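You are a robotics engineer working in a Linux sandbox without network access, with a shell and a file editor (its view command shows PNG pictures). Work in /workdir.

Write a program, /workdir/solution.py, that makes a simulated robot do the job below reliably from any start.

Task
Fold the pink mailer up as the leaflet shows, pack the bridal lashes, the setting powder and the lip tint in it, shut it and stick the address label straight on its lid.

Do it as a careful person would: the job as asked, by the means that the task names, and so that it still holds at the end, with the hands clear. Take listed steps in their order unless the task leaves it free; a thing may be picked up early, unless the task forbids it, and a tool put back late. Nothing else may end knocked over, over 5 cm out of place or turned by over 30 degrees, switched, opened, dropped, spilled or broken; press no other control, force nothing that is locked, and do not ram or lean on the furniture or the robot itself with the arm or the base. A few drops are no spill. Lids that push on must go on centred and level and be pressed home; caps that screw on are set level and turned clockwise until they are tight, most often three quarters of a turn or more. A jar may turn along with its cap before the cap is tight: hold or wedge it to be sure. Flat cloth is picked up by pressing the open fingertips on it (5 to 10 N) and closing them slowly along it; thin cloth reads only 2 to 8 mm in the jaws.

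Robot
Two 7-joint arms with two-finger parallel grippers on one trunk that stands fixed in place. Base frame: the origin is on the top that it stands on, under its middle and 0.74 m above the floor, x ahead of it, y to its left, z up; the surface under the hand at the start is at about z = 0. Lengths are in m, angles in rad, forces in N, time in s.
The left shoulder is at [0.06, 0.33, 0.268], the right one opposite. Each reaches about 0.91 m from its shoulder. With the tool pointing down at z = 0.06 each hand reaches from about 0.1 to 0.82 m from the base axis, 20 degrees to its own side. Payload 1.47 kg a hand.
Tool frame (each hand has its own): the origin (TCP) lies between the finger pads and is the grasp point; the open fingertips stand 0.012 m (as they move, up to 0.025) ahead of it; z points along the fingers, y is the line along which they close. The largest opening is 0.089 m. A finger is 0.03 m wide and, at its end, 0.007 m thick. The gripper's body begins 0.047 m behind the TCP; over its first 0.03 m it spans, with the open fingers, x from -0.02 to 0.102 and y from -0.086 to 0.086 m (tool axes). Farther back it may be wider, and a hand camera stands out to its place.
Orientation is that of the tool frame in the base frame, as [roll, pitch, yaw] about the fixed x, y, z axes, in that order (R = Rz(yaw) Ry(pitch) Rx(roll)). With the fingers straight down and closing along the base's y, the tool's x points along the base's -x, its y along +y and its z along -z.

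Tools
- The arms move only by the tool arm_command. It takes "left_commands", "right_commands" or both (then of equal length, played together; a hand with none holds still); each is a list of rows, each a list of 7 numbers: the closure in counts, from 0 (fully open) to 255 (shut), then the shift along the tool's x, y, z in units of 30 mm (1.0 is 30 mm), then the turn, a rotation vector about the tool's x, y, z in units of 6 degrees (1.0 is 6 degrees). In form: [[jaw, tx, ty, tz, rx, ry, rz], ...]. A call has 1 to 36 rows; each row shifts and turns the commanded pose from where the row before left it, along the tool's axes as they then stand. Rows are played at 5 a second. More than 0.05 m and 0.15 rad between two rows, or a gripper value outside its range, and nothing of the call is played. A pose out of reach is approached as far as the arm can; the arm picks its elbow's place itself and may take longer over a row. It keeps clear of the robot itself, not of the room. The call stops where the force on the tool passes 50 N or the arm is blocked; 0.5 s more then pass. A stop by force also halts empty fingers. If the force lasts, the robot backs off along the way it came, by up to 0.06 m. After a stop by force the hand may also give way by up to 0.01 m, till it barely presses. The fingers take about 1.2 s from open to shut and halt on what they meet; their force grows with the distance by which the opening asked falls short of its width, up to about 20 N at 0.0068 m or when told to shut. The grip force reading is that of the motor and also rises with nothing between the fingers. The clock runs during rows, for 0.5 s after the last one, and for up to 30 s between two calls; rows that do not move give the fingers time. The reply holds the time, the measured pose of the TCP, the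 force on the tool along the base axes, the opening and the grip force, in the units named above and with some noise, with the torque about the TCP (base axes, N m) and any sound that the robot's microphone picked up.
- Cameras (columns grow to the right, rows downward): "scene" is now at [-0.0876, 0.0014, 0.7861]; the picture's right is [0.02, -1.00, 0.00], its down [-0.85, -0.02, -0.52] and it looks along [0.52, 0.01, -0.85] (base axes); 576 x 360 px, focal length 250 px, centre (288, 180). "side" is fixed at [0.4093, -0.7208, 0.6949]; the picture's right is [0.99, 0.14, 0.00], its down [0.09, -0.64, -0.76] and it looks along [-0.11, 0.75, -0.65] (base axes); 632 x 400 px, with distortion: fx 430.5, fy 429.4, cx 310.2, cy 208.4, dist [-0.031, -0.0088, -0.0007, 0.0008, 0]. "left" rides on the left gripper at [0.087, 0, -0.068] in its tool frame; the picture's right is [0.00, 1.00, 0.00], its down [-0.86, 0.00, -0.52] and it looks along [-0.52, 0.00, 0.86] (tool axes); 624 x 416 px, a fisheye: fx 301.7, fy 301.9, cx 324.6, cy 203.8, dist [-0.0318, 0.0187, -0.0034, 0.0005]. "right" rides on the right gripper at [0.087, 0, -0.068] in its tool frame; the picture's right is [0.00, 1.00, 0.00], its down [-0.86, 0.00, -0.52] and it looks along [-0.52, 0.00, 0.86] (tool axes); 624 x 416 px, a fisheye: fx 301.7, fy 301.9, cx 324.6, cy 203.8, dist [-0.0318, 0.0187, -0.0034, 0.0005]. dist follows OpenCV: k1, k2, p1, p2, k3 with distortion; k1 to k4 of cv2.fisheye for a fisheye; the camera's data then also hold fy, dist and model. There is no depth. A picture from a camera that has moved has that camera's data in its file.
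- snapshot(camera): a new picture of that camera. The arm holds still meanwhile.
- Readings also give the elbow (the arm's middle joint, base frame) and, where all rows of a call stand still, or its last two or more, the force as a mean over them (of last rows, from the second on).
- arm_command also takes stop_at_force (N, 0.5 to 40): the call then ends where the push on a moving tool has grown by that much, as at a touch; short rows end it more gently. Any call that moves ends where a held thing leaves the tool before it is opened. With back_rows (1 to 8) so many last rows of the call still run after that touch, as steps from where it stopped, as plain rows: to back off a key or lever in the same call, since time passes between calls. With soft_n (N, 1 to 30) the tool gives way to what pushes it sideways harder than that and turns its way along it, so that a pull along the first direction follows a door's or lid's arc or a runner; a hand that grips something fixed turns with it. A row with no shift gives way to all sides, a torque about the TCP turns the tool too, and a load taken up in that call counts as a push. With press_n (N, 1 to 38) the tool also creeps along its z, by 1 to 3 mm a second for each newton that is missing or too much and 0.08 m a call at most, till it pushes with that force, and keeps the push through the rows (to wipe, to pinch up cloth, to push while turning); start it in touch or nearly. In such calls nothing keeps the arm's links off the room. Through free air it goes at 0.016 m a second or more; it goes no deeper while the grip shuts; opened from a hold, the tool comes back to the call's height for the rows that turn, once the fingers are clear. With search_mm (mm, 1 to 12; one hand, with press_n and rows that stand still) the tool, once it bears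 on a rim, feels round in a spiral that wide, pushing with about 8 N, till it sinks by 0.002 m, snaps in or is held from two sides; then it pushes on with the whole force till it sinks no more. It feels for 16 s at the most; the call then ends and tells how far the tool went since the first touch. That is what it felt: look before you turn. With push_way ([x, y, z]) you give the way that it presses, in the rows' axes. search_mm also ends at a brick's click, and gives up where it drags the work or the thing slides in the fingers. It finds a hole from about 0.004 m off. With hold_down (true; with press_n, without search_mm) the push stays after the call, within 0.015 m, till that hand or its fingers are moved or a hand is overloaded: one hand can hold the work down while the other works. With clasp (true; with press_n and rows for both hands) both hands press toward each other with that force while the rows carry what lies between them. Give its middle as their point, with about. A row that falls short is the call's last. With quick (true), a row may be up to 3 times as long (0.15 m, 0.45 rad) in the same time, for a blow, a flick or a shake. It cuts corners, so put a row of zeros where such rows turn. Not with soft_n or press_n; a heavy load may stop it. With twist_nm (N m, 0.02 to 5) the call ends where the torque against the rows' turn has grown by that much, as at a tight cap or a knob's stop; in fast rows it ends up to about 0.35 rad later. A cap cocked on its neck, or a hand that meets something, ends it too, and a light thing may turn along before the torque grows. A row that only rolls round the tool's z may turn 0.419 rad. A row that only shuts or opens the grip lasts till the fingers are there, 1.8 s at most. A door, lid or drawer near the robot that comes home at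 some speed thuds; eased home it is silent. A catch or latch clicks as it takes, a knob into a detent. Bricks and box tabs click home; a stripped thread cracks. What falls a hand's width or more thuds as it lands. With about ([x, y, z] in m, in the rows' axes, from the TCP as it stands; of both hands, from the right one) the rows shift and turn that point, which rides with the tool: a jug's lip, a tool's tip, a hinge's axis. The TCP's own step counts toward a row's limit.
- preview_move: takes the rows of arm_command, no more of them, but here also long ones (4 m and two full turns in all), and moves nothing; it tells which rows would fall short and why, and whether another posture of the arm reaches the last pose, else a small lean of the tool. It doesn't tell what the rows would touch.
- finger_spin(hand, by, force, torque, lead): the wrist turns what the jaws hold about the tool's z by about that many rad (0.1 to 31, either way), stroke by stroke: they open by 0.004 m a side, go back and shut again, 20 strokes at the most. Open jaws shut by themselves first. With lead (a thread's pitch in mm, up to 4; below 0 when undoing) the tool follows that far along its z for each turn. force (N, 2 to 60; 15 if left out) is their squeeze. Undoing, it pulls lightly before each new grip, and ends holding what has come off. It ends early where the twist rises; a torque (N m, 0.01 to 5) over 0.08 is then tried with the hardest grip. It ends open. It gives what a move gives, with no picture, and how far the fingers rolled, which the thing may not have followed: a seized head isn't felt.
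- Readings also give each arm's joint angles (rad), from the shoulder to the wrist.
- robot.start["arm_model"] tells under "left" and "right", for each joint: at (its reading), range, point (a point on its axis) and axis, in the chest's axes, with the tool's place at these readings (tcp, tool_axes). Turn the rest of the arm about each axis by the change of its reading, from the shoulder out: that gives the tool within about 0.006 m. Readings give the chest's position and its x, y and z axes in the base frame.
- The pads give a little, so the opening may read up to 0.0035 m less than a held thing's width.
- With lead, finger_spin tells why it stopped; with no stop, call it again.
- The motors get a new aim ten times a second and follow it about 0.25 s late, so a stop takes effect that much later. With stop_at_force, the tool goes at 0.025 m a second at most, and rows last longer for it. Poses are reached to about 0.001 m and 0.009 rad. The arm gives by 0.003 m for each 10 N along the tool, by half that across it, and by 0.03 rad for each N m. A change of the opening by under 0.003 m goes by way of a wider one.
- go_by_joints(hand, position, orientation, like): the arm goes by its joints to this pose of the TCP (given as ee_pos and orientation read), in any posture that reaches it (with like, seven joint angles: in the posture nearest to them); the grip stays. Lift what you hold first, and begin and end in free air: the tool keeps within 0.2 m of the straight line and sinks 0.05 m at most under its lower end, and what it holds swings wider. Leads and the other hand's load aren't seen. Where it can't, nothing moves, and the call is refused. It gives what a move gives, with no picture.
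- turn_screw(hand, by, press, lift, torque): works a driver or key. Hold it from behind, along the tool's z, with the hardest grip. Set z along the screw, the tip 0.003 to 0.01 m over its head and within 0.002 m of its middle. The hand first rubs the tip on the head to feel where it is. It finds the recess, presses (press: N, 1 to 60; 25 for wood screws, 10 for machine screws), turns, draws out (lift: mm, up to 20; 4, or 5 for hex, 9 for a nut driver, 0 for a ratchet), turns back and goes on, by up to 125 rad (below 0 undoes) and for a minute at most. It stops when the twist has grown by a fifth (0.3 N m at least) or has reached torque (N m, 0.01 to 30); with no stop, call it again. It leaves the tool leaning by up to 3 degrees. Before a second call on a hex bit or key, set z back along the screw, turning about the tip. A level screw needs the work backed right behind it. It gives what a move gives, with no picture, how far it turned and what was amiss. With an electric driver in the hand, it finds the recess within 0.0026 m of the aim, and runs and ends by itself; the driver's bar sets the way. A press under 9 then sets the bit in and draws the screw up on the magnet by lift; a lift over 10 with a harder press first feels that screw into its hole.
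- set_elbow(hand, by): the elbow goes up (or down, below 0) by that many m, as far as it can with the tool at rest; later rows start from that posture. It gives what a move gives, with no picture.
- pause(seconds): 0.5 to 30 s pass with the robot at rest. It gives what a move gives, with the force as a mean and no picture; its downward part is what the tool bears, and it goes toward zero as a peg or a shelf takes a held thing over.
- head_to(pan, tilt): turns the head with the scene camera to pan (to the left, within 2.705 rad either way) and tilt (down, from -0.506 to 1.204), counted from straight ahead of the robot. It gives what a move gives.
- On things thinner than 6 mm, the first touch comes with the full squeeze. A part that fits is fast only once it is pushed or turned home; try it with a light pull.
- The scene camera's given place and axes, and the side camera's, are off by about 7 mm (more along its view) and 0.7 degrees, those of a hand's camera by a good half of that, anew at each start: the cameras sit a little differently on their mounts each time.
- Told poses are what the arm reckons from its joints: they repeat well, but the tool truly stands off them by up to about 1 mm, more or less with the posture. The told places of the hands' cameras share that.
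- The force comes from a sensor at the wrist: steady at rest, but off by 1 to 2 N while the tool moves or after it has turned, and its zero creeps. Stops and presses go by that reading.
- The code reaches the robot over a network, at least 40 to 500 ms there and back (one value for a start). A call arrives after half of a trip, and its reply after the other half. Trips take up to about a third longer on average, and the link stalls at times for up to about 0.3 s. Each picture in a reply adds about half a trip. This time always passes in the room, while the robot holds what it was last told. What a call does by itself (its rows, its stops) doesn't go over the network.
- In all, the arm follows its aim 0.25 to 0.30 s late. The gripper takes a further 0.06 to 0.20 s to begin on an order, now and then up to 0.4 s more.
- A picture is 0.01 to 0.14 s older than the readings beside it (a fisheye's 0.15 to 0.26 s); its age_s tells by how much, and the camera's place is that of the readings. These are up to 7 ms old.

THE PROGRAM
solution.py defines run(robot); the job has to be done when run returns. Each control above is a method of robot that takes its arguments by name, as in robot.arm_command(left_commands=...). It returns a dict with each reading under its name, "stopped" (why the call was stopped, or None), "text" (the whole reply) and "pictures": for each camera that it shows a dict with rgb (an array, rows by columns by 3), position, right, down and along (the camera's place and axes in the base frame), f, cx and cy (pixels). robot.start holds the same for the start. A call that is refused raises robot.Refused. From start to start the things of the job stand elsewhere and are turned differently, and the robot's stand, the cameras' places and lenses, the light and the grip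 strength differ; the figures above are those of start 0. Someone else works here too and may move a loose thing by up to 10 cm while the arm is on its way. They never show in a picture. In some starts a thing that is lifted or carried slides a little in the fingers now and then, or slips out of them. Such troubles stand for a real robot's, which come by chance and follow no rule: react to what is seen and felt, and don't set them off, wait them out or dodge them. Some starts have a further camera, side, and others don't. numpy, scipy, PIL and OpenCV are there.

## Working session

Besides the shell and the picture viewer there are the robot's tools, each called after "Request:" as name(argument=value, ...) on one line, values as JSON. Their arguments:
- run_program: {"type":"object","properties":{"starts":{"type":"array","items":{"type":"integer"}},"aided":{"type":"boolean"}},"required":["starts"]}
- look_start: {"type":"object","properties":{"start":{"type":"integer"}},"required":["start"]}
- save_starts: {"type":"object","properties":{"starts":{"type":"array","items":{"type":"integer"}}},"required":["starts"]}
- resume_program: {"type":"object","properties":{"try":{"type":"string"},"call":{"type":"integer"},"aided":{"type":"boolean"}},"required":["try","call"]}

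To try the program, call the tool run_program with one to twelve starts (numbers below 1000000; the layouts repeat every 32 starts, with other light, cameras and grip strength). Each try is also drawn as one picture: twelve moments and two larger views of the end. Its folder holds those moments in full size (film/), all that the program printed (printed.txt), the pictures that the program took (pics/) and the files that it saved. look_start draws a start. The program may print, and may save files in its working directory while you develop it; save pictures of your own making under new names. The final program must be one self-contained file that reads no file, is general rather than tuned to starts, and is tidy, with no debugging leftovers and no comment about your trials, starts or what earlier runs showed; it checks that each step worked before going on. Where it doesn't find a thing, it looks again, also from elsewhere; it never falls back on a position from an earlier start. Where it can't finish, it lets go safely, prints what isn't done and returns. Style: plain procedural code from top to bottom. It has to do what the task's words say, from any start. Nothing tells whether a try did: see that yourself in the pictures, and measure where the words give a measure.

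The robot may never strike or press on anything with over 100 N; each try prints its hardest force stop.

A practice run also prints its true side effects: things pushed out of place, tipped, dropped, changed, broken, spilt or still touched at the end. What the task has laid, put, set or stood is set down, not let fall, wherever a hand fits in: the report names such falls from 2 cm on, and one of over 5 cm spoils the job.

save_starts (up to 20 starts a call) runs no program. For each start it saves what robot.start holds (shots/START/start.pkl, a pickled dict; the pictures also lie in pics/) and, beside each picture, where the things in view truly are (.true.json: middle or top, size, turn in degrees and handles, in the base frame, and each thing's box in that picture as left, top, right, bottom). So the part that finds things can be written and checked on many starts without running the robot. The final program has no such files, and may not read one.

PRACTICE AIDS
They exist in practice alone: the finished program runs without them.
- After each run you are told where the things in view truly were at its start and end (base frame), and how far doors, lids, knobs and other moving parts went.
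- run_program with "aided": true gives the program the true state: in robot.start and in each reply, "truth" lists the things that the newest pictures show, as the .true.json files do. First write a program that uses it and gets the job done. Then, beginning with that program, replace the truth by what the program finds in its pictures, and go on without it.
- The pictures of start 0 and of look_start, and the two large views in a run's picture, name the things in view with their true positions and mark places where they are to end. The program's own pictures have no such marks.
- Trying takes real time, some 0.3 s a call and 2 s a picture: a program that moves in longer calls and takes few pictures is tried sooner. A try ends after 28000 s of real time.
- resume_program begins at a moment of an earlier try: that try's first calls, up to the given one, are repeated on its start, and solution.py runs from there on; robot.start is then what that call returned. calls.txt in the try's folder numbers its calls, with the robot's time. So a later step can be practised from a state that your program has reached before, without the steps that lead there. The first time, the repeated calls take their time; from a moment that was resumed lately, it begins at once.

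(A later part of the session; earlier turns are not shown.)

Request:
run_program(starts=[196,197,198,199,200,201,202,203,204,205,206,207])

```text
start 196: the program ran to its end; ended at 804 s after 426 calls; force stops 0; side effects: none; picture: runs/120_start196/film.png
truly, at the start (base frame, m): pink mailer middle [0.241, -0.079, 0.002], turned 63.0 degrees; bridal lashes middle [0.282, -0.326, 0.013], turned -170.0 degrees; pink mailer inside top [0.238, -0.077, 0.003], turned 63.0 degrees; setting powder middle [0.308, -0.479, 0.013], turned -170.0 degrees; lip tint middle [0.295, -0.402, 0.014], turned -170.0 degrees; address label middle [0.331, 0.326, 0.076], turned 70.0 degrees; pink mailer right front ear middle [0.368, -0.017, 0.002], turned to -0.0 degrees (shut 90.0, open 0.0); pink mailer front wall middle [0.318, -0.118, 0.002], turned to 0.0 degrees (shut 90.0, open 0.0); folded pyjama top middle [0.025, -0.572, 0.031], turned 90.0 degrees; pink mailer right outer wall middle [0.299, 0.035, 0.002], turned to -0.0 degrees (shut 90.0, open 0.0); pink mailer right wall top middle [0.316, 0.069, 0.002], turned to -0.0 degrees (shut 90.0, open 0.0); folded pyjama top middle [0.028, -0.566, 0.01], turned 89.0 degrees; pink mailer right inner wall middle [0.333, 0.102, 0.002], turned to -0.0 degrees (shut 90.0, open 0.0); pink mailer left front ear middle [0.266, -0.218, 0.002], turned to -0.0 degrees (shut 90.0, open 0.0); pink mailer right back ear middle [0.217, 0.06, 0.002], turned to 0.0 degrees (shut 90.0, open 0.0); pink mailer back wall middle [0.164, -0.04, 0.002], turned to -0.0 degrees (shut 90.0, open 0.0)
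truly, at the end (base frame, m): pink mailer middle [0.32, -0.093, 0.002], turned 110.0 degrees; bridal lashes middle [0.318, -0.096, 0.012], turned -71.0 degrees; pink mailer inside top [0.316, -0.094, 0.003], turned 110.0 degrees; setting powder middle [0.317, -0.095, 0.029], turned -71.0 degrees; lip tint middle [0.321, -0.095, 0.046], turned -71.0 degrees; address label middle [0.313, -0.088, 0.07], turned 108.0 degrees; pink mailer right wall top middle [0.289, -0.008, 0.071], turned to 89.8 degrees (shut 90.0, open 0.0); pink mailer left wall top middle [0.35, -0.178, 0.071], turned to 90.9 degrees (shut 90.0, open 0.0); order tray middle [0.296, -0.405, 0.006], turned -170.0 degrees; pink mailer right front ear middle [0.317, 0.002, 0.035], turned to 89.5 degrees (shut 90.0, open 0.0); pink mailer left back ear middle [0.323, -0.187, 0.034], turned to 90.0 degrees (shut 90.0, open 0.0); pink mailer right outer wall middle [0.288, -0.005, 0.036], turned to 89.6 degrees (shut 90.0, open 0.0); pink mailer left outer wall middle [0.351, -0.181, 0.036], turned to 89.6 degrees (shut 90.0, open 0.0); pink mailer right inner wall middle [0.291, -0.012, 0.037], turned to 89.6 degrees (shut 90.0, open 0.0); pink mailer right lid wing middle [0.292, -0.022, 0.044], turned to 102.4 degrees (shut 90.0, open 0.0); pink mailer left lid wing middle [0.344, -0.167, 0.043], turned to 100.0 degrees (shut 90.0, open 0.0)
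truly, parts that move: pink mailer right front ear turns from 90 (shut) to 0 (open) degrees: -0 at the start, -5.5 to 164.5 on the way, 89.5 at the end; pink mailer front wall turns from 90 (shut) to 0 (open) degrees: 0 at the start, 0 to 137.7 on the way, 89.2 at the end; pink mailer right outer wall turns from 90 (shut) to 0 (open) degrees: -0 at the start, -0 to 90.5 on the way, 89.6 at the end; pink mailer right wall top turns from 90 (shut) to 0 (open) degrees: -0 at the start, -0 to 90.5 on the way, 89.8 at the end; pink mailer right inner wall turns from 90 (shut) to 0 (open) degrees: -0 at the start, -0 to 109.3 on the way, 89.6 at the end; pink mailer left front ear turns from 90 (shut) to 0 (open) degrees: -0 at the start, -5.5 to 165.3 on the way, 89.9 at the end; pink mailer right back ear turns from 90 (shut) to 0 (open) degrees: 0 at the start, -70.1 to 166.6 on the way, 89.5 at the end; pink mailer back wall turns from 90 (shut) to 0 (open) degrees: -0 at the start, -0 to 160 on the way, 91.1 at the end
The mailer is folded, packed, shut and labelled.

start 197: the program ran to its end; ended at 946 s after 447 calls; force stops 0; side effects: none; picture: runs/120_start197/film.png
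truly, at the start (base frame, m): pink mailer middle [0.275, -0.071, 0.002], turned 62.0 degrees; bridal lashes middle [0.371, -0.386, 0.013], turned 91.0 degrees; pink mailer inside top [0.272, -0.069, 0.003], turned 62.0 degrees; setting powder middle [0.215, -0.388, 0.013], turned 91.0 degrees; lip tint middle [0.293, -0.387, 0.014], turned 91.0 degrees; address label middle [0.407, 0.29, 0.076], turned 94.0 degrees; pink mailer right front ear middle [0.402, -0.01, 0.002], turned to -0.0 degrees (shut 90.0, open 0.0); pink mailer front wall middle [0.351, -0.111, 0.002], turned to 0.0 degrees (shut 90.0, open 0.0); pink mailer right outer wall middle [0.334, 0.043, 0.002], turned to -0.0 degrees (shut 90.0, open 0.0); pink mailer right wall top middle [0.352, 0.076, 0.002], turned to -0.0 degrees (shut 90.0, open 0.0); pink mailer right inner wall middle [0.369, 0.109, 0.002], turned to -0.0 degrees (shut 90.0, open 0.0); folded pyjama top middle [0.075, -0.622, 0.031], turned 90.0 degrees; pink mailer right back ear middle [0.252, 0.068, 0.002], turned to 0.0 degrees (shut 90.0, open 0.0); pink mailer back wall middle [0.199, -0.031, 0.002], turned to -0.0 degrees (shut 90.0, open 0.0); folded pyjama top middle [0.078, -0.616, 0.01], turned 89.0 degrees; pink mailer left front ear middle [0.298, -0.21, 0.002], turned to -0.0 degrees (shut 90.0, open 0.0)
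truly, at the end (base frame, m): pink mailer middle [0.342, -0.013, 0.002], turned 107.0 degrees; bridal lashes middle [0.34, -0.015, 0.012], turned -74.0 degrees; pink mailer inside top [0.338, -0.014, 0.003], turned 107.0 degrees; setting powder middle [0.336, -0.016, 0.029], turned 106.0 degrees; lip tint middle [0.342, -0.015, 0.046], turned -74.0 degrees; address label middle [0.337, -0.007, 0.07], turned 106.0 degrees; label feeder middle [0.346, 0.285, 0.038], turned 94.0 degrees; pink mailer right wall top middle [0.317, 0.074, 0.071], turned to 90.0 degrees (shut 90.0, open 0.0); pink mailer left wall top middle [0.368, -0.099, 0.07], turned to 91.0 degrees (shut 90.0, open 0.0); pink mailer right front ear middle [0.345, 0.082, 0.035], turned to 89.7 degrees (shut 90.0, open 0.0); pink mailer left back ear middle [0.341, -0.107, 0.034], turned to 90.0 degrees (shut 90.0, open 0.0); pink mailer right outer wall middle [0.316, 0.077, 0.036], turned to 89.6 degrees (shut 90.0, open 0.0); pink mailer left outer wall middle [0.369, -0.102, 0.036], turned to 89.6 degrees (shut 90.0, open 0.0); pink mailer right inner wall middle [0.318, 0.07, 0.037], turned to 89.4 degrees (shut 90.0, open 0.0); pink mailer left lid wing middle [0.362, -0.087, 0.044], turned to 102.5 degrees (shut 90.0, open 0.0); pink mailer left inner wall middle [0.367, -0.096, 0.037], turned to 88.4 degrees (shut 90.0, open 0.0)
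truly, parts that move: pink mailer right front ear turns from 90 (shut) to 0 (open) degrees: -0 at the start, -3.6 to 159.5 on the way, 89.7 at the end; pink mailer front wall turns from 90 (shut) to 0 (open) degrees: 0 at the start, 0 to 136.5 on the way, 89.1 at the end; pink mailer right outer wall turns from 90 (shut) to 0 (open) degrees: -0 at the start, -0 to 90.4 on the way, 89.6 at the end; pink mailer right wall top turns from 90 (shut) to 0 (open) degrees: -0 at the start, -0 to 90.1 on the way, 90 at the end; pink mailer right inner wall turns from 90 (shut) to 0 (open) degrees: -0 at the start, -0 to 109 on the way, 89.4 at the end; pink mailer right back ear turns from 90 (shut) to 0 (open) degrees: 0 at the start, -53.4 to 161.1 on the way, 89.7 at the end; pink mailer back wall turns from 90 (shut) to 0 (open) degrees: -0 at the start, -0 to 154.9 on the way, 91.1 at the end; pink mailer left front ear turns from 90 (shut) to 0 (open) degrees: -0 at the start, -3.6 to 166.2 on the way, 90 at the end
Trying to lock the other side: a hand was stopped on its way.
Trying to lock the other side: a hand was stopped on its way.
The mailer is folded, packed, shut and labelled.

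start 198: the program ran to its end; ended at 1122 s after 506 calls; force stops 0; side effects: none; picture: runs/120_start198/film.png
truly, at the start (base frame, m): pink mailer middle [0.113, 0.135, 0.002], turned -86.0 degrees; bridal lashes middle [0.196, 0.425, 0.013], turned -85.0 degrees; pink mailer inside top [0.117, 0.135, 0.003], turned -86.0 degrees; setting powder middle [0.352, 0.44, 0.013], turned -85.0 degrees; lip tint middle [0.274, 0.432, 0.014], turned -85.0 degrees; address label middle [0.073, -0.189, 0.076], turned -85.0 degrees; leaflet middle [0.557, 0.137, 0.133], turned -89.0 degrees; pink mailer right lid wing middle [0.29, 0.039, 0.002], turned to 0.0 degrees (shut 90.0, open 0.0); pink mailer tuck flap middle [0.364, 0.151, 0.002], turned to -0.0 degrees (shut 90.0, open 0.0); pink mailer lid middle [0.283, 0.146, 0.002], turned to -0.0 degrees (shut 90.0, open 0.0); shorts middle [0.608, -0.231, 0.028], its own corners (two of the hem, then the upper outer ends) [[0.533, -0.238, 0.001], [0.623, -0.138, 0.002], [0.573, -0.181, 0.023], [0.708, -0.192, 0.001]], the middle of its top edge [0.669, -0.177, 0.017], 20% lying open; pink mailer right back ear middle [0.205, 0.028, 0.002], turned to 0.0 degrees (shut 90.0, open 0.0); pink mailer back wall middle [0.199, 0.14, 0.002], turned to -0.0 degrees (shut 90.0, open 0.0); folded pyjama top middle [0.324, 0.722, 0.031], turned -90.0 degrees; pink mailer left lid wing middle [0.275, 0.253, 0.002], turned to 0.0 degrees (shut 90.0, open 0.0); folded pyjama top middle [0.321, 0.716, 0.01], turned -91.0 degrees
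truly, at the end (base frame, m): pink mailer middle [0.282, 0.025, 0.002], turned 39.0 degrees; bridal lashes middle [0.278, 0.026, 0.012], turned -141.0 degrees; pink mailer inside top [0.28, 0.029, 0.003], turned 39.0 degrees; setting powder middle [0.279, 0.029, 0.029], turned -141.0 degrees; lip tint middle [0.281, 0.024, 0.046], turned -141.0 degrees; address label middle [0.276, 0.026, 0.07], turned 40.0 degrees; label feeder middle [0.133, -0.183, 0.038], turned -85.0 degrees; pink mailer left wall top middle [0.213, -0.032, 0.071], turned to 89.0 degrees (shut 90.0, open 0.0); pink mailer right wall top middle [0.352, 0.083, 0.071], turned to 88.9 degrees (shut 90.0, open 0.0); pink mailer left front ear middle [0.231, -0.054, 0.035], turned to 89.6 degrees (shut 90.0, open 0.0); pink mailer right back ear middle [0.334, 0.104, 0.034], turned to 89.5 degrees (shut 90.0, open 0.0); pink mailer right lid wing middle [0.341, 0.076, 0.043], turned to 100.1 degrees (shut 90.0, open 0.0); order tray middle [0.276, 0.432, 0.006], turned -85.0 degrees; pink mailer left lid wing middle [0.221, -0.022, 0.043], turned to 99.7 degrees (shut 90.0, open 0.0); pink mailer left outer wall middle [0.21, -0.034, 0.036], turned to 89.6 degrees (shut 90.0, open 0.0); pink mailer right outer wall middle [0.355, 0.085, 0.036], turned to 89.6 degrees (shut 90.0, open 0.0)
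truly, parts that move: pink mailer right lid wing turns from 90 (shut) to 0 (open) degrees: 0 at the start, 0 to 172 on the way, 100.1 at the end; pink mailer tuck flap turns from 90 (shut) to 0 (open) degrees: -0 at the start, -26.5 to 114.1 on the way, 88.1 at the end; pink mailer lid turns from 90 (shut) to 0 (open) degrees: -0 at the start, -66.2 to 91.5 on the way, 91.5 at the end; pink mailer right back ear turns from 90 (shut) to 0 (open) degrees: 0 at the start, -60 to 163.9 on the way, 89.5 at the end; pink mailer back wall turns from 90 (shut) to 0 (open) degrees: -0 at the start, -0.1 to 156.8 on the way, 91.1 at the end; pink mailer left lid wing turns from 90 (shut) to 0 (open) degrees: 0 at the start, 0 to 172 on the way, 99.7 at the end; pink mailer left back ear turns from 90 (shut) to 0 (open) degrees: 0 at the start, -32.2 to 168.6 on the way, 90 at the end; pink mailer left inner wall turns from 90 (shut) to 0 (open) degrees: -0 at the start, -0 to 107.9 on the way, 90.4 at the end
The mailer is folded, packed, shut and labelled.

start 199: the program ran to its end; ended at 1090 s after 505 calls; force stops 0; side effects: none; picture: runs/120_start199/film.png
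truly, at the start (base frame, m): pink mailer middle [0.085, 0.156, 0.002], turned -98.0 degrees; bridal lashes middle [0.034, 0.536, 0.013], turned -88.0 degrees; pink mailer inside top [0.089, 0.155, 0.003], turned -98.0 degrees; setting powder middle [0.19, 0.54, 0.013], turned -88.0 degrees; lip tint middle [0.112, 0.538, 0.014], turned -88.0 degrees; address label middle [0.095, -0.164, 0.076], turned -63.0 degrees; leaflet middle [0.587, 0.242, 0.133], turned -93.0 degrees; pink mailer tuck flap middle [0.333, 0.12, 0.002], turned to -0.0 degrees (shut 90.0, open 0.0); order tray middle [0.114, 0.538, 0.006], turned -88.0 degrees; folded pyjama top middle [0.324, 0.772, 0.031], turned -90.0 degrees; pink mailer lid middle [0.253, 0.132, 0.002], turned to -0.0 degrees (shut 90.0, open 0.0); folded pyjama top middle [0.321, 0.766, 0.01], turned -91.0 degrees; pink mailer right lid wing middle [0.237, 0.026, 0.002], turned to 0.0 degrees (shut 90.0, open 0.0); pink mailer left lid wing middle [0.268, 0.238, 0.002], turned to 0.0 degrees (shut 90.0, open 0.0); shorts middle [0.608, -0.181, 0.028], its own corners (two of the hem, then the upper outer ends) [[0.533, -0.188, 0.001], [0.623, -0.088, 0.002], [0.573, -0.131, 0.023], [0.708, -0.142, 0.001]], the middle of its top edge [0.669, -0.127, 0.017], 20% lying open; pink mailer back wall middle [0.17, 0.144, 0.002], turned to -0.0 degrees (shut 90.0, open 0.0)
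truly, at the end (base frame, m): pink mailer middle [0.314, 0.039, 0.002], turned 35.0 degrees; bridal lashes middle [0.307, 0.042, 0.012], turned -145.0 degrees; pink mailer inside top [0.311, 0.042, 0.003], turned 35.0 degrees; setting powder middle [0.308, 0.046, 0.029], turned 125.0 degrees; lip tint middle [0.308, 0.041, 0.046], turned -145.0 degrees; address label middle [0.307, 0.038, 0.07], turned 34.0 degrees; pink mailer right wall top middle [0.387, 0.091, 0.071], turned to 88.8 degrees (shut 90.0, open 0.0); pink mailer left wall top middle [0.24, -0.013, 0.071], turned to 90.1 degrees (shut 90.0, open 0.0); label feeder middle [0.149, -0.136, 0.038], turned -63.0 degrees; pink mailer left front ear middle [0.257, -0.037, 0.035], turned to 89.9 degrees (shut 90.0, open 0.0); pink mailer right back ear middle [0.371, 0.114, 0.034], turned to 89.5 degrees (shut 90.0, open 0.0); folded shorts middle [0.34, -0.398, 0.024], turned 0.0 degrees; pink mailer right lid wing middle [0.376, 0.085, 0.043], turned to 100.0 degrees (shut 90.0, open 0.0); pink mailer back wall middle [0.284, 0.08, 0.036], turned to 91.1 degrees (shut 90.0, open 0.0); pink mailer left lid wing middle [0.249, -0.004, 0.043], turned to 99.9 degrees (shut 90.0, open 0.0); pink mailer front wall middle [0.344, -0.004, 0.036], turned to 89.1 degrees (shut 90.0, open 0.0)
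truly, parts that move: pink mailer tuck flap turns from 90 (shut) to 0 (open) degrees: -0 at the start, -25.1 to 114.6 on the way, 88.1 at the end; pink mailer lid turns from 90 (shut) to 0 (open) degrees: -0 at the start, -68.6 to 91.5 on the way, 91.5 at the end; pink mailer right lid wing turns from 90 (shut) to 0 (open) degrees: 0 at the start, 0 to 172 on the way, 100 at the end; pink mailer left lid wing turns from 90 (shut) to 0 (open) degrees: 0 at the start, 0 to 172 on the way, 99.9 at the end; pink mailer back wall turns from 90 (shut) to 0 (open) degrees: -0 at the start, -0.1 to 159.8 on the way, 91.1 at the end; pink mailer left back ear turns from 90 (shut) to 0 (open) degrees: 0 at the start, -69.7 to 167.5 on the way, 90 at the end; pink mailer left inner wall turns from 90 (shut) to 0 (open) degrees: -0 at the start, -0 to 102.8 on the way, 89.3 at the end; pink mailer left wall top turns from 90 (shut) to 0 (open) degrees: -0 at the start, -0 to 92.2 on the way, 90.1 at the end
The mailer is folded, packed, shut and labelled.

start 200: the program ran to its end; ended at 1022 s after 509 calls; force stops 0; side effects: none; picture: runs/120_start200/film.png
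truly, at the start (base frame, m): pink mailer middle [0.119, 0.165, 0.002], turned -79.0 degrees; bridal lashes middle [0.03, 0.494, 0.013], turned -92.0 degrees; pink mailer inside top [0.123, 0.166, 0.003], turned -79.0 degrees; setting powder middle [0.186, 0.489, 0.013], turned -92.0 degrees; lip tint middle [0.108, 0.491, 0.014], turned -92.0 degrees; address label middle [0.013, -0.161, 0.076], turned -91.0 degrees; leaflet middle [0.578, 0.193, 0.133], turned -90.0 degrees; pink mailer right lid wing middle [0.306, 0.091, 0.002], turned to 0.0 degrees (shut 90.0, open 0.0); pink mailer tuck flap middle [0.366, 0.212, 0.002], turned to -0.0 degrees (shut 90.0, open 0.0); pink mailer lid middle [0.287, 0.197, 0.002], turned to -0.0 degrees (shut 90.0, open 0.0); pink mailer right back ear middle [0.223, 0.07, 0.002], turned to 0.0 degrees (shut 90.0, open 0.0); folded pyjama top middle [0.324, 0.722, 0.031], turned -90.0 degrees; order tray middle [0.11, 0.491, 0.006], turned -92.0 degrees; folded pyjama top middle [0.321, 0.716, 0.01], turned -91.0 degrees; pink mailer back wall middle [0.204, 0.181, 0.002], turned to -0.0 degrees (shut 90.0, open 0.0); pink mailer left lid wing middle [0.266, 0.302, 0.002], turned to 0.0 degrees (shut 90.0, open 0.0)
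truly, at the end (base frame, m): pink mailer middle [0.278, -0.001, 0.002], turned 37.0 degrees; bridal lashes middle [0.263, -0.01, 0.012], turned -145.0 degrees; pink mailer inside top [0.276, 0.002, 0.003], turned 37.0 degrees; setting powder middle [0.272, 0.004, 0.029], turned 128.0 degrees; lip tint middle [0.274, -0.004, 0.046], turned -142.0 degrees; address label middle [0.27, -0.002, 0.07], turned 36.0 degrees; pink mailer left wall top middle [0.206, -0.056, 0.07], turned to 91.5 degrees (shut 90.0, open 0.0); pink mailer right wall top middle [0.35, 0.053, 0.071], turned to 89.0 degrees (shut 90.0, open 0.0); pink mailer left front ear middle [0.224, -0.079, 0.035], turned to 89.5 degrees (shut 90.0, open 0.0); pink mailer right back ear middle [0.333, 0.076, 0.034], turned to 89.5 degrees (shut 90.0, open 0.0); pink mailer right lid wing middle [0.339, 0.047, 0.043], turned to 99.5 degrees (shut 90.0, open 0.0); pink mailer left lid wing middle [0.216, -0.046, 0.043], turned to 101.8 degrees (shut 90.0, open 0.0); pink mailer left outer wall middle [0.204, -0.058, 0.036], turned to 89.6 degrees (shut 90.0, open 0.0); pink mailer right outer wall middle [0.353, 0.055, 0.036], turned to 89.6 degrees (shut 90.0, open 0.0); pink mailer left inner wall middle [0.209, -0.053, 0.037], turned to 87.9 degrees (shut 90.0, open 0.0); pink mailer right inner wall middle [0.347, 0.051, 0.037], turned to 90.4 degrees (shut 90.0, open 0.0)
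truly, parts that move: pink mailer right lid wing turns from 90 (shut) to 0 (open) degrees: 0 at the start, 0 to 172 on the way, 99.5 at the end; pink mailer tuck flap turns from 90 (shut) to 0 (open) degrees: -0 at the start, -27.4 to 114.5 on the way, 88.1 at the end; pink mailer lid turns from 90 (shut) to 0 (open) degrees: -0 at the start, -67.7 to 91.5 on the way, 91.5 at the end; pink mailer right back ear turns from 90 (shut) to 0 (open) degrees: 0 at the start, -68.1 to 164 on the way, 89.5 at the end; pink mailer back wall turns from 90 (shut) to 0 (open) degrees: -0 at the start, -0.1 to 159.3 on the way, 91.1 at the end; pink mailer left lid wing turns from 90 (shut) to 0 (open) degrees: 0 at the start, 0 to 172 on the way, 101.8 at the end; pink mailer left back ear turns from 90 (shut) to 0 (open) degrees: 0 at the start, -68.1 to 165.8 on the way, 89.5 at the end; pink mailer left wall top turns from 90 (shut) to 0 (open) degrees: -0 at the start, -0 to 91.5 on the way, 91.5 at the end
The mailer is folded, packed, shut and labelled.

start 201: the program ran to its end; ended at 1125 s after 511 calls; force stops 0; side effects: none; picture: runs/120_start201/film.png
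truly, at the start (base frame, m): pink mailer middle [0.108, -0.166, 0.002], turned -79.0 degrees; bridal lashes middle [0.029, 0.188, 0.013], turned -90.0 degrees; pink mailer inside top [0.112, -0.165, 0.003], turned -79.0 degrees; setting powder middle [0.185, 0.188, 0.013], turned -90.0 degrees; lip tint middle [0.107, 0.188, 0.014], turned -90.0 degrees; address label middle [0.022, -0.465, 0.076], turned -110.0 degrees; leaflet middle [0.572, -0.113, 0.133], turned -100.0 degrees; pink mailer tuck flap middle [0.355, -0.118, 0.002], turned to -0.0 degrees (shut 90.0, open 0.0); shorts middle [0.608, -0.531, 0.028], its own corners (two of the hem, then the upper outer ends) [[0.533, -0.538, 0.001], [0.624, -0.438, 0.002], [0.573, -0.481, 0.023], [0.708, -0.492, 0.001]], the middle of its top edge [0.669, -0.477, 0.017], 20% lying open; pink mailer left lid wing middle [0.255, -0.028, 0.002], turned to 0.0 degrees (shut 90.0, open 0.0); pink mailer lid middle [0.276, -0.134, 0.002], turned to -0.0 degrees (shut 90.0, open 0.0); pyjama top middle [0.629, 0.206, 0.035], its own corners (two of the hem, then the upper outer ends) [[0.653, 0.147, 0.001], [0.606, 0.197, 0.001], [0.639, 0.312, 0.001], [0.668, 0.231, 0.001]], the middle of its top edge [0.65, 0.222, 0.077], 17% lying open; pink mailer right lid wing middle [0.296, -0.239, 0.002], turned to 0.0 degrees (shut 90.0, open 0.0); folded shorts middle [0.34, -0.748, 0.024], turned 0.0 degrees; pink mailer left back ear middle [0.17, -0.039, 0.002], turned to 0.0 degrees (shut 90.0, open 0.0); pink mailer back wall middle [0.193, -0.15, 0.002], turned to -0.0 degrees (shut 90.0, open 0.0)
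truly, at the end (base frame, m): pink mailer middle [0.274, -0.037, 0.002], turned 30.0 degrees; bridal lashes middle [0.27, -0.034, 0.012], turned 30.0 degrees; pink mailer inside top [0.272, -0.033, 0.003], turned 30.0 degrees; setting powder middle [0.27, -0.03, 0.029], turned -151.0 degrees; lip tint middle [0.269, -0.037, 0.046], turned 30.0 degrees; address label middle [0.263, -0.038, 0.07], turned 28.0 degrees; pink mailer right wall top middle [0.352, 0.008, 0.071], turned to 90.0 degrees (shut 90.0, open 0.0); pink mailer left wall top middle [0.196, -0.082, 0.071], turned to 89.9 degrees (shut 90.0, open 0.0); pink mailer right back ear middle [0.338, 0.033, 0.034], turned to 89.5 degrees (shut 90.0, open 0.0); pink mailer left front ear middle [0.211, -0.108, 0.035], turned to 89.5 degrees (shut 90.0, open 0.0); pink mailer back wall middle [0.248, 0.007, 0.036], turned to 91.1 degrees (shut 90.0, open 0.0); order tray middle [0.109, 0.188, 0.006], turned -90.0 degrees; pink mailer front wall middle [0.3, -0.082, 0.036], turned to 89.1 degrees (shut 90.0, open 0.0); pink mailer right lid wing middle [0.34, 0.004, 0.043], turned to 99.9 degrees (shut 90.0, open 0.0); pink mailer tuck flap middle [0.299, -0.079, 0.035], turned to 88.1 degrees (shut 90.0, open 0.0); pink mailer right outer wall middle [0.355, 0.01, 0.036], turned to 89.6 degrees (shut 90.0, open 0.0)
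truly, parts that move: pink mailer tuck flap turns from 90 (shut) to 0 (open) degrees: -0 at the start, -26.4 to 112.9 on the way, 88.1 at the end; pink mailer left lid wing turns from 90 (shut) to 0 (open) degrees: 0 at the start, -0.2 to 172 on the way, 99.9 at the end; pink mailer lid turns from 90 (shut) to 0 (open) degrees: -0 at the start, -66.5 to 91.5 on the way, 91.5 at the end; pink mailer right lid wing turns from 90 (shut) to 0 (open) degrees: 0 at the start, 0 to 172 on the way, 99.9 at the end; pink mailer left back ear turns from 90 (shut) to 0 (open) degrees: 0 at the start, -70.8 to 168.8 on the way, 89.8 at the end; pink mailer back wall turns from 90 (shut) to 0 (open) degrees: -0 at the start, -0.1 to 160.1 on the way, 91.1 at the end; pink mailer right back ear turns from 90 (shut) to 0 (open) degrees: 0 at the start, -70.8 to 168.7 on the way, 89.5 at the end; pink mailer right inner wall turns from 90 (shut) to 0 (open) degrees: -0 at the start, -0 to 99.5 on the way, 89.4 at the end
The mailer is folded, packed, shut and labelled.

start 202: the program ran to its end; ended at 839 s after 457 calls; force stops 0; side effects: none; picture: runs/120_start202/film.png
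truly, at the start (base frame, m): pink mailer middle [0.292, 0.07, 0.002], turned 112.0 degrees; bridal lashes middle [0.368, -0.282, 0.013], turned -178.0 degrees; pink mailer inside top [0.288, 0.068, 0.003], turned 112.0 degrees; setting powder middle [0.374, -0.438, 0.013], turned -178.0 degrees; lip tint middle [0.371, -0.36, 0.014], turned -178.0 degrees; address label middle [0.337, 0.412, 0.076], turned 104.0 degrees; pink mailer left inner wall middle [0.368, -0.118, 0.002], turned to -0.0 degrees (shut 90.0, open 0.0); order tray middle [0.371, -0.362, 0.006], turned -178.0 degrees; pink mailer left wall top middle [0.354, -0.084, 0.002], turned to -0.0 degrees (shut 90.0, open 0.0); pink mailer front wall middle [0.371, 0.102, 0.002], turned to 0.0 degrees (shut 90.0, open 0.0); pink mailer right front ear middle [0.328, 0.206, 0.002], turned to -0.0 degrees (shut 90.0, open 0.0); pink mailer left outer wall middle [0.34, -0.049, 0.002], turned to -0.0 degrees (shut 90.0, open 0.0); pink mailer left front ear middle [0.412, -0.003, 0.002], turned to -0.0 degrees (shut 90.0, open 0.0); pink mailer right outer wall middle [0.244, 0.188, 0.002], turned to -0.0 degrees (shut 90.0, open 0.0); pink mailer left back ear middle [0.256, -0.066, 0.002], turned to 0.0 degrees (shut 90.0, open 0.0); pink mailer back wall middle [0.212, 0.037, 0.002], turned to -0.0 degrees (shut 90.0, open 0.0)
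truly, at the end (base frame, m): pink mailer middle [0.362, 0.023, 0.002], turned 109.0 degrees; bridal lashes middle [0.365, 0.022, 0.012], turned -70.0 degrees; pink mailer inside top [0.359, 0.021, 0.003], turned 109.0 degrees; setting powder middle [0.36, 0.023, 0.029], turned -160.0 degrees; lip tint middle [0.364, 0.021, 0.046], turned -71.0 degrees; address label middle [0.356, 0.03, 0.07], turned 110.0 degrees; pink mailer left wall top middle [0.392, -0.062, 0.071], turned to 90.7 degrees (shut 90.0, open 0.0); pink mailer right wall top middle [0.333, 0.108, 0.07], turned to 92.9 degrees (shut 90.0, open 0.0); label feeder middle [0.278, 0.398, 0.038], turned 104.0 degrees; pink mailer right front ear middle [0.361, 0.117, 0.035], turned to 89.6 degrees (shut 90.0, open 0.0); pink mailer left back ear middle [0.365, -0.071, 0.034], turned to 90.0 degrees (shut 90.0, open 0.0); pink mailer left outer wall middle [0.393, -0.066, 0.036], turned to 89.6 degrees (shut 90.0, open 0.0); pink mailer right outer wall middle [0.332, 0.111, 0.036], turned to 89.6 degrees (shut 90.0, open 0.0); pink mailer left lid wing middle [0.386, -0.051, 0.043], turned to 99.9 degrees (shut 90.0, open 0.0); pink mailer left inner wall middle [0.391, -0.059, 0.037], turned to 88.7 degrees (shut 90.0, open 0.0); pink mailer right inner wall middle [0.334, 0.104, 0.037], turned to 86.5 degrees (shut 90.0, open 0.0)
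truly, parts that move: pink mailer left inner wall turns from 90 (shut) to 0 (open) degrees: -0 at the start, -0 to 102.6 on the way, 88.7 at the end; pink mailer left wall top turns from 90 (shut) to 0 (open) degrees: -0 at the start, -0 to 94.2 on the way, 90.7 at the end; pink mailer front wall turns from 90 (shut) to 0 (open) degrees: 0 at the start, 0 to 136 on the way, 89.1 at the end; pink mailer right front ear turns from 90 (shut) to 0 (open) degrees: -0 at the start, -2.9 to 166 on the way, 89.6 at the end; pink mailer left outer wall turns from 90 (shut) to 0 (open) degrees: -0 at the start, -0 to 90.5 on the way, 89.6 at the end; pink mailer left front ear turns from 90 (shut) to 0 (open) degrees: -0 at the start, -2.9 to 163.6 on the way, 90 at the end; pink mailer right outer wall turns from 90 (shut) to 0 (open) degrees: -0 at the start, -0 to 90.6 on the way, 89.6 at the end; pink mailer left back ear turns from 90 (shut) to 0 (open) degrees: 0 at the start, -68.4 to 165.3 on the way, 90 at the end
Trying to lock the other side: the side wall did not click home.
The mailer is folded, packed, shut and labelled.

start 203: the program ran to its end; ended at 793 s after 372 calls; force stops 4, the hardest at 50 N; side effects: none; picture: runs/120_start203/film.png
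truly, at the start (base frame, m): pink mailer middle [0.076, -0.174, 0.002], turned -89.0 degrees; bridal lashes middle [0.025, 0.19, 0.013], turned -90.0 degrees; pink mailer inside top [0.08, -0.174, 0.003], turned -89.0 degrees; setting powder middle [0.181, 0.19, 0.013], turned -90.0 degrees; lip tint middle [0.103, 0.19, 0.014], turned -90.0 degrees; address label middle [-0.003, -0.468, 0.076], turned -106.0 degrees; leaflet middle [0.533, -0.137, 0.133], turned -85.0 degrees; pink mailer tuck flap middle [0.327, -0.169, 0.002], turned to -0.0 degrees (shut 90.0, open 0.0); pink mailer left lid wing middle [0.243, -0.063, 0.002], turned to 0.0 degrees (shut 90.0, open 0.0); pyjama top middle [0.629, 0.206, 0.035], its own corners (two of the hem, then the upper outer ends) [[0.653, 0.146, 0.001], [0.606, 0.197, 0.001], [0.64, 0.312, 0.001], [0.668, 0.231, 0.001]], the middle of its top edge [0.65, 0.222, 0.077], 17% lying open; pink mailer lid middle [0.246, -0.17, 0.002], turned to -0.0 degrees (shut 90.0, open 0.0); shorts middle [0.608, -0.531, 0.028], its own corners (two of the hem, then the upper outer ends) [[0.533, -0.539, 0.001], [0.623, -0.438, 0.002], [0.573, -0.481, 0.023], [0.707, -0.492, 0.001]], the middle of its top edge [0.669, -0.477, 0.017], 20% lying open; pink mailer right lid wing middle [0.248, -0.278, 0.002], turned to 0.0 degrees (shut 90.0, open 0.0); pink mailer left back ear middle [0.158, -0.059, 0.002], turned to 0.0 degrees (shut 90.0, open 0.0); folded shorts middle [0.34, -0.748, 0.024], turned 0.0 degrees; label feeder middle [0.056, -0.485, 0.038], turned -106.0 degrees
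truly, at the end (base frame, m): pink mailer middle [0.318, -0.109, 0.002], turned -79.0 degrees; bridal lashes middle [0.323, -0.109, 0.012], turned -80.0 degrees; pink mailer inside top [0.322, -0.108, 0.003], turned -79.0 degrees; setting powder middle [0.326, -0.111, 0.029], turned -171.0 degrees; lip tint middle [0.32, -0.11, 0.046], turned -80.0 degrees; address label middle [-0.003, -0.468, 0.076], turned -106.0 degrees; pink mailer left lid wing middle [0.387, 0.014, 0.109], turned to -0.0 degrees (shut 90.0, open 0.0); pink mailer right lid wing middle [0.426, -0.197, 0.11], turned to 0.9 degrees (shut 90.0, open 0.0); pink mailer right wall top middle [0.334, -0.197, 0.071], turned to 82.3 degrees (shut 90.0, open 0.0); pink mailer left wall top middle [0.301, -0.02, 0.071], turned to 82.7 degrees (shut 90.0, open 0.0); pink mailer right front ear middle [0.301, -0.203, 0.037], turned to 89.4 degrees (shut 90.0, open 0.0); pink mailer right outer wall middle [0.335, -0.201, 0.036], turned to 89.6 degrees (shut 90.0, open 0.0); pink mailer right inner wall middle [0.334, -0.194, 0.038], turned to 97.0 degrees (shut 90.0, open 0.0); pink mailer right back ear middle [0.367, -0.191, 0.037], turned to 89.4 degrees (shut 90.0, open 0.0); pink mailer left back ear middle [0.334, -0.014, 0.037], turned to 89.4 degrees (shut 90.0, open 0.0); pink mailer left outer wall middle [0.3, -0.017, 0.036], turned to 89.6 degrees (shut 90.0, open 0.0)
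truly, parts that move: pink mailer tuck flap turns from 90 (shut) to 0 (open) degrees: -0 at the start, -26.1 to 113.9 on the way, 5.2 at the end; pink mailer left lid wing turns from 90 (shut) to 0 (open) degrees: 0 at the start, 0 to 0.7 on the way, -0 at the end; pink mailer lid turns from 90 (shut) to 0 (open) degrees: -0 at the start, -60.5 to 9.1 on the way, -28.9 at the end; pink mailer right lid wing turns from 90 (shut) to 0 (open) degrees: 0 at the start, 0 to 1.2 on the way, 0.9 at the end; pink mailer left back ear turns from 90 (shut) to 0 (open) degrees: 0 at the start, -51.6 to 163.9 on the way, 89.4 at the end; pink mailer right back ear turns from 90 (shut) to 0 (open) degrees: 0 at the start, -27.5 to 166.9 on the way, 89.4 at the end; pink mailer right inner wall turns from 90 (shut) to 0 (open) degrees: -0 at the start, -0 to 109.8 on the way, 97 at the end; pink mailer right wall top turns from 90 (shut) to 0 (open) degrees: -0 at the start, -0 to 82.5 on the way, 82.3 at the end
Trying to fold one wing: a hand was stopped on its way.
Trying to fold one wing: a hand was stopped on its way.
Trying to fold one wing: a hand was stopped on its way.
Trying to fold one wing: a hand was stopped on its way.
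Not done: fold one wing, fold the other wing, bend the tuck flap, shut the lid, make room for the label, take the label, lay the label on, press the label down.

start 204: the program ran to its end; ended at 836 s after 429 calls; force stops 0; side effects: none; picture: runs/120_start204/film.png
truly, at the start (base frame, m): pink mailer middle [0.299, 0.084, 0.002], turned 110.0 degrees; bridal lashes middle [0.375, -0.29, 0.013], turned 90.0 degrees; pink mailer inside top [0.296, 0.083, 0.003], turned 110.0 degrees; setting powder middle [0.219, -0.29, 0.013], turned 90.0 degrees; lip tint middle [0.297, -0.29, 0.014], turned 90.0 degrees; address label middle [0.405, 0.375, 0.076], turned 87.0 degrees; order tray middle [0.295, -0.29, 0.006], turned 90.0 degrees; pink mailer left inner wall middle [0.368, -0.106, 0.002], turned to -0.0 degrees (shut 90.0, open 0.0); pink mailer front wall middle [0.38, 0.114, 0.002], turned to 0.0 degrees (shut 90.0, open 0.0); pink mailer left wall top middle [0.356, -0.072, 0.002], turned to -0.0 degrees (shut 90.0, open 0.0); pink mailer right front ear middle [0.341, 0.219, 0.002], turned to -0.0 degrees (shut 90.0, open 0.0); pink mailer left front ear middle [0.417, 0.007, 0.002], turned to -0.0 degrees (shut 90.0, open 0.0); pink mailer left outer wall middle [0.343, -0.036, 0.002], turned to -0.0 degrees (shut 90.0, open 0.0); pink mailer right outer wall middle [0.256, 0.205, 0.002], turned to -0.0 degrees (shut 90.0, open 0.0); pink mailer left back ear middle [0.258, -0.05, 0.002], turned to 0.0 degrees (shut 90.0, open 0.0); pink mailer back wall middle [0.218, 0.055, 0.002], turned to -0.0 degrees (shut 90.0, open 0.0)
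truly, at the end (base frame, m): pink mailer middle [0.345, -0.001, 0.002], turned 106.0 degrees; bridal lashes middle [0.35, -0.003, 0.012], turned 107.0 degrees; pink mailer inside top [0.341, -0.002, 0.003], turned 106.0 degrees; setting powder middle [0.339, -0.003, 0.029], turned 107.0 degrees; lip tint middle [0.345, -0.003, 0.046], turned 107.0 degrees; address label middle [0.339, 0.006, 0.07], turned 107.0 degrees; pink mailer right wall top middle [0.321, 0.086, 0.07], turned to 92.1 degrees (shut 90.0, open 0.0); pink mailer left wall top middle [0.37, -0.088, 0.071], turned to 90.9 degrees (shut 90.0, open 0.0); label feeder middle [0.344, 0.379, 0.038], turned 87.0 degrees; order tray middle [0.295, -0.29, 0.006], turned 90.0 degrees; pink mailer right front ear middle [0.349, 0.094, 0.035], turned to 89.4 degrees (shut 90.0, open 0.0); pink mailer left back ear middle [0.343, -0.095, 0.034], turned to 90.0 degrees (shut 90.0, open 0.0); pink mailer right outer wall middle [0.32, 0.089, 0.036], turned to 89.6 degrees (shut 90.0, open 0.0); pink mailer left outer wall middle [0.371, -0.091, 0.036], turned to 89.6 degrees (shut 90.0, open 0.0); pink mailer left lid wing middle [0.364, -0.076, 0.043], turned to 100.4 degrees (shut 90.0, open 0.0); pink mailer right inner wall middle [0.322, 0.082, 0.037], turned to 87.3 degrees (shut 90.0, open 0.0)
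truly, parts that move: pink mailer left inner wall turns from 90 (shut) to 0 (open) degrees: -0 at the start, -0 to 104.6 on the way, 88.5 at the end; pink mailer front wall turns from 90 (shut) to 0 (open) degrees: 0 at the start, 0 to 136.3 on the way, 89.1 at the end; pink mailer left wall top turns from 90 (shut) to 0 (open) degrees: -0 at the start, -0 to 92.2 on the way, 90.9 at the end; pink mailer right front ear turns from 90 (shut) to 0 (open) degrees: -0 at the start, -3.2 to 155.5 on the way, 89.4 at the end; pink mailer left front ear turns from 90 (shut) to 0 (open) degrees: -0 at the start, -3.2 to 165.4 on the way, 90 at the end; pink mailer left outer wall turns from 90 (shut) to 0 (open) degrees: -0 at the start, -0 to 90.4 on the way, 89.6 at the end; pink mailer right outer wall turns from 90 (shut) to 0 (open) degrees: -0 at the start, -0 to 90.4 on the way, 89.6 at the end; pink mailer left back ear turns from 90 (shut) to 0 (open) degrees: 0 at the start, -71.3 to 165.2 on the way, 90 at the end
The mailer is folded, packed, shut and labelled.

start 205: the program ran to its end; ended at 791 s after 418 calls; force stops 0; side effects: none; picture: runs/120_start205/film.png
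truly, at the start (base frame, m): pink mailer middle [0.26, 0.021, 0.002], turned 75.0 degrees; bridal lashes middle [0.34, -0.339, 0.013], turned 91.0 degrees; pink mailer inside top [0.256, 0.022, 0.003], turned 75.0 degrees; setting powder middle [0.184, -0.342, 0.013], turned 91.0 degrees; lip tint middle [0.262, -0.341, 0.014], turned 91.0 degrees; address label middle [0.276, 0.324, 0.076], turned 107.0 degrees; pink mailer front wall middle [0.343, -0.001, 0.002], turned to -0.0 degrees (shut 90.0, open 0.0); pink mailer right front ear middle [0.371, 0.108, 0.002], turned to -0.0 degrees (shut 90.0, open 0.0); pink mailer right outer wall middle [0.293, 0.145, 0.002], turned to -0.0 degrees (shut 90.0, open 0.0); pink mailer left front ear middle [0.313, -0.11, 0.002], turned to 0.0 degrees (shut 90.0, open 0.0); order tray middle [0.26, -0.341, 0.006], turned 91.0 degrees; pink mailer right wall top middle [0.303, 0.181, 0.002], turned to 0.0 degrees (shut 90.0, open 0.0); pink mailer right inner wall middle [0.312, 0.217, 0.002], turned to 0.0 degrees (shut 90.0, open 0.0); pink mailer left outer wall middle [0.227, -0.103, 0.002], turned to 0.0 degrees (shut 90.0, open 0.0); pink mailer back wall middle [0.177, 0.043, 0.002], turned to 0.0 degrees (shut 90.0, open 0.0); pink mailer right back ear middle [0.207, 0.152, 0.002], turned to 0.0 degrees (shut 90.0, open 0.0)
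truly, at the end (base frame, m): pink mailer middle [0.342, 0.027, 0.002], turned 104.0 degrees; bridal lashes middle [0.341, 0.02, 0.012], turned -76.0 degrees; pink mailer inside top [0.338, 0.026, 0.003], turned 104.0 degrees; setting powder middle [0.331, 0.024, 0.029], turned 104.0 degrees; lip tint middle [0.337, 0.029, 0.046], turned 104.0 degrees; address label middle [0.336, 0.032, 0.07], turned 105.0 degrees; pink mailer right wall top middle [0.321, 0.114, 0.07], turned to 92.2 degrees (shut 90.0, open 0.0); pink mailer left wall top middle [0.364, -0.061, 0.07], turned to 91.0 degrees (shut 90.0, open 0.0); label feeder middle [0.218, 0.306, 0.038], turned 107.0 degrees; pink mailer right front ear middle [0.349, 0.121, 0.035], turned to 89.8 degrees (shut 90.0, open 0.0); pink mailer right outer wall middle [0.32, 0.117, 0.036], turned to 89.6 degrees (shut 90.0, open 0.0); pink mailer left back ear middle [0.336, -0.067, 0.034], turned to 90.0 degrees (shut 90.0, open 0.0); pink mailer left outer wall middle [0.365, -0.064, 0.036], turned to 89.6 degrees (shut 90.0, open 0.0); pink mailer right inner wall middle [0.322, 0.11, 0.037], turned to 87.2 degrees (shut 90.0, open 0.0); pink mailer left lid wing middle [0.358, -0.048, 0.044], turned to 102.4 degrees (shut 90.0, open 0.0); pink mailer right lid wing middle [0.322, 0.1, 0.044], turned to 102.4 degrees (shut 90.0, open 0.0)
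truly, parts that move: pink mailer front wall turns from 90 (shut) to 0 (open) degrees: -0 at the start, -0 to 136.7 on the way, 89.1 at the end; pink mailer right front ear turns from 90 (shut) to 0 (open) degrees: -0 at the start, -3.9 to 165.5 on the way, 89.8 at the end; pink mailer right outer wall turns from 90 (shut) to 0 (open) degrees: -0 at the start, -0.1 to 90.5 on the way, 89.6 at the end; pink mailer left front ear turns from 90 (shut) to 0 (open) degrees: 0 at the start, -3.9 to 163.3 on the way, 90 at the end; pink mailer right wall top turns from 90 (shut) to 0 (open) degrees: 0 at the start, 0 to 93.3 on the way, 92.2 at the end; pink mailer right inner wall turns from 90 (shut) to 0 (open) degrees: 0 at the start, 0 to 99.7 on the way, 87.2 at the end; pink mailer left outer wall turns from 90 (shut) to 0 (open) degrees: 0 at the start, 0 to 90.5 on the way, 89.6 at the end; pink mailer back wall turns from 90 (shut) to 0 (open) degrees: 0 at the start, 0 to 159.4 on the way, 91.1 at the end
The mailer is folded, packed, shut and labelled.

start 206: the program ran to its end; ended at 802 s after 427 calls; force stops 1, the hardest at 50 N; side effects: none; picture: runs/120_start206/film.png
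truly, at the start (base frame, m): pink mailer middle [0.222, -0.029, 0.002], turned 116.0 degrees; bridal lashes middle [0.273, -0.323, 0.013], turned -168.0 degrees; pink mailer inside top [0.219, -0.03, 0.003], turned 116.0 degrees; setting powder middle [0.306, -0.475, 0.013], turned -168.0 degrees; lip tint middle [0.29, -0.399, 0.014], turned -168.0 degrees; address label middle [0.288, 0.357, 0.076], turned 108.0 degrees; pink mailer left front ear middle [0.347, -0.093, 0.002], turned to -0.0 degrees (shut 90.0, open 0.0); pink mailer front wall middle [0.299, 0.009, 0.002], turned to 0.0 degrees (shut 90.0, open 0.0); order tray middle [0.29, -0.401, 0.006], turned -168.0 degrees; pink mailer left inner wall middle [0.311, -0.211, 0.002], turned to -0.0 degrees (shut 90.0, open 0.0); pink mailer left outer wall middle [0.278, -0.144, 0.002], turned to -0.0 degrees (shut 90.0, open 0.0); pink mailer left wall top middle [0.295, -0.178, 0.002], turned to -0.0 degrees (shut 90.0, open 0.0); pink mailer right front ear middle [0.249, 0.11, 0.002], turned to -0.0 degrees (shut 90.0, open 0.0); pink mailer left back ear middle [0.195, -0.167, 0.002], turned to 0.0 degrees (shut 90.0, open 0.0); pink mailer right outer wall middle [0.166, 0.087, 0.002], turned to -0.0 degrees (shut 90.0, open 0.0); pink mailer left lid wing middle [0.116, -0.199, 0.002], turned to 0.0 degrees (shut 90.0, open 0.0)
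truly, at the end (base frame, m): pink mailer middle [0.322, -0.039, 0.002], turned 105.0 degrees; bridal lashes middle [0.321, -0.043, 0.012], turned -77.0 degrees; pink mailer inside top [0.318, -0.04, 0.003], turned 105.0 degrees; setting powder middle [0.313, -0.041, 0.029], turned -76.0 degrees; lip tint middle [0.32, -0.041, 0.046], turned -75.0 degrees; address label middle [0.316, -0.033, 0.07], turned 106.0 degrees; pink mailer right wall top middle [0.299, 0.048, 0.071], turned to 90.2 degrees (shut 90.0, open 0.0); pink mailer left wall top middle [0.344, -0.127, 0.07], turned to 90.9 degrees (shut 90.0, open 0.0); pink mailer right front ear middle [0.327, 0.055, 0.035], turned to 90.0 degrees (shut 90.0, open 0.0); label feeder middle [0.23, 0.339, 0.038], turned 108.0 degrees; pink mailer right outer wall middle [0.298, 0.051, 0.036], turned to 89.6 degrees (shut 90.0, open 0.0); pink mailer left back ear middle [0.317, -0.134, 0.034], turned to 90.0 degrees (shut 90.0, open 0.0); pink mailer left outer wall middle [0.345, -0.13, 0.036], turned to 89.6 degrees (shut 90.0, open 0.0); pink mailer right inner wall middle [0.3, 0.044, 0.037], turned to 89.2 degrees (shut 90.0, open 0.0); pink mailer right lid wing middle [0.3, 0.034, 0.044], turned to 102.4 degrees (shut 90.0, open 0.0); pink mailer left lid wing middle [0.339, -0.115, 0.043], turned to 99.7 degrees (shut 90.0, open 0.0)
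truly, parts that move: pink mailer left front ear turns from 90 (shut) to 0 (open) degrees: -0 at the start, -4.9 to 159.9 on the way, 89.9 at the end; pink mailer front wall turns from 90 (shut) to 0 (open) degrees: 0 at the start, 0 to 137.3 on the way, 89.1 at the end; pink mailer left inner wall turns from 90 (shut) to 0 (open) degrees: -0 at the start, -0 to 102.3 on the way, 88.5 at the end; pink mailer left outer wall turns from 90 (shut) to 0 (open) degrees: -0 at the start, -0 to 90.4 on the way, 89.6 at the end; pink mailer left wall top turns from 90 (shut) to 0 (open) degrees: -0 at the start, -0 to 91.5 on the way, 90.9 at the end; pink mailer right front ear turns from 90 (shut) to 0 (open) degrees: -0 at the start, -4.9 to 163.8 on the way, 90 at the end; pink mailer left back ear turns from 90 (shut) to 0 (open) degrees: 0 at the start, -69.7 to 165.8 on the way, 90 at the end; pink mailer right outer wall turns from 90 (shut) to 0 (open) degrees: -0 at the start, -0 to 90.5 on the way, 89.6 at the end
Trying to pack the setting powder: the fingers missed it.
The mailer is folded, packed, shut and labelled.

start 207: the program ran to its end; ended at 884 s after 417 calls; force stops 0; side effects: none; picture: runs/120_start207/film.png
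truly, at the start (base frame, m): pink mailer middle [0.312, 0.064, 0.002], turned 109.0 degrees; bridal lashes middle [0.375, -0.29, 0.013], turned 90.0 degrees; pink mailer inside top [0.308, 0.063, 0.003], turned 109.0 degrees; setting powder middle [0.219, -0.29, 0.013], turned 90.0 degrees; lip tint middle [0.297, -0.29, 0.014], turned 90.0 degrees; address label middle [0.39, 0.41, 0.076], turned 114.0 degrees; pink mailer front wall middle [0.393, 0.092, 0.002], turned to 0.0 degrees (shut 90.0, open 0.0); pink mailer right front ear middle [0.355, 0.199, 0.002], turned to -0.0 degrees (shut 90.0, open 0.0); order tray middle [0.295, -0.29, 0.006], turned 90.0 degrees; pink mailer left front ear middle [0.429, -0.014, 0.002], turned to -0.0 degrees (shut 90.0, open 0.0); pink mailer left inner wall middle [0.378, -0.127, 0.002], turned to -0.0 degrees (shut 90.0, open 0.0); pink mailer right outer wall middle [0.27, 0.185, 0.002], turned to -0.0 degrees (shut 90.0, open 0.0); pink mailer left wall top middle [0.366, -0.092, 0.002], turned to -0.0 degrees (shut 90.0, open 0.0); pink mailer left outer wall middle [0.354, -0.057, 0.002], turned to -0.0 degrees (shut 90.0, open 0.0); pink mailer right wall top middle [0.258, 0.221, 0.002], turned to -0.0 degrees (shut 90.0, open 0.0); pink mailer back wall middle [0.231, 0.036, 0.002], turned to -0.0 degrees (shut 90.0, open 0.0)
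truly, at the end (base frame, m): pink mailer middle [0.352, 0.001, 0.002], turned 108.0 degrees; bridal lashes middle [0.349, -0.001, 0.012], turned 108.0 degrees; pink mailer inside top [0.348, 0.0, 0.003], turned 108.0 degrees; setting powder middle [0.346, -0.002, 0.029], turned 108.0 degrees; lip tint middle [0.352, 0.0, 0.046], turned 108.0 degrees; address label middle [0.345, 0.006, 0.07], turned 109.0 degrees; pink mailer right wall top middle [0.323, 0.087, 0.07], turned to 92.0 degrees (shut 90.0, open 0.0); pink mailer left wall top middle [0.38, -0.084, 0.071], turned to 90.8 degrees (shut 90.0, open 0.0); label feeder middle [0.335, 0.385, 0.038], turned 114.0 degrees; order tray middle [0.295, -0.29, 0.006], turned 90.0 degrees; pink mailer right front ear middle [0.351, 0.096, 0.035], turned to 89.5 degrees (shut 90.0, open 0.0); pink mailer left back ear middle [0.353, -0.093, 0.034], turned to 90.0 degrees (shut 90.0, open 0.0); pink mailer right outer wall middle [0.322, 0.09, 0.036], turned to 89.6 degrees (shut 90.0, open 0.0); pink mailer left outer wall middle [0.381, -0.088, 0.036], turned to 89.6 degrees (shut 90.0, open 0.0); pink mailer right inner wall middle [0.324, 0.083, 0.037], turned to 87.4 degrees (shut 90.0, open 0.0); pink mailer right lid wing middle [0.326, 0.073, 0.044], turned to 102.5 degrees (shut 90.0, open 0.0)
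truly, parts that move: pink mailer front wall turns from 90 (shut) to 0 (open) degrees: 0 at the start, 0 to 136.6 on the way, 89.1 at the end; pink mailer right front ear turns from 90 (shut) to 0 (open) degrees: -0 at the start, -3.8 to 164.6 on the way, 89.5 at the end; pink mailer left front ear turns from 90 (shut) to 0 (open) degrees: -0 at the start, -3.8 to 164.2 on the way, 90 at the end; pink mailer left inner wall turns from 90 (shut) to 0 (open) degrees: -0 at the start, -0 to 109.6 on the way, 88.6 at the end; pink mailer right outer wall turns from 90 (shut) to 0 (open) degrees: -0 at the start, -0 to 90.5 on the way, 89.6 at the end; pink mailer left wall top turns from 90 (shut) to 0 (open) degrees: -0 at the start, -0 to 93.4 on the way, 90.8 at the end; pink mailer left outer wall turns from 90 (shut) to 0 (open) degrees: -0 at the start, -0 to 90.4 on the way, 89.6 at the end; pink mailer right wall top turns from 90 (shut) to 0 (open) degrees: -0 at the start, -0 to 93 on the way, 92 at the end
The mailer is folded, packed, shut and labelled.
```

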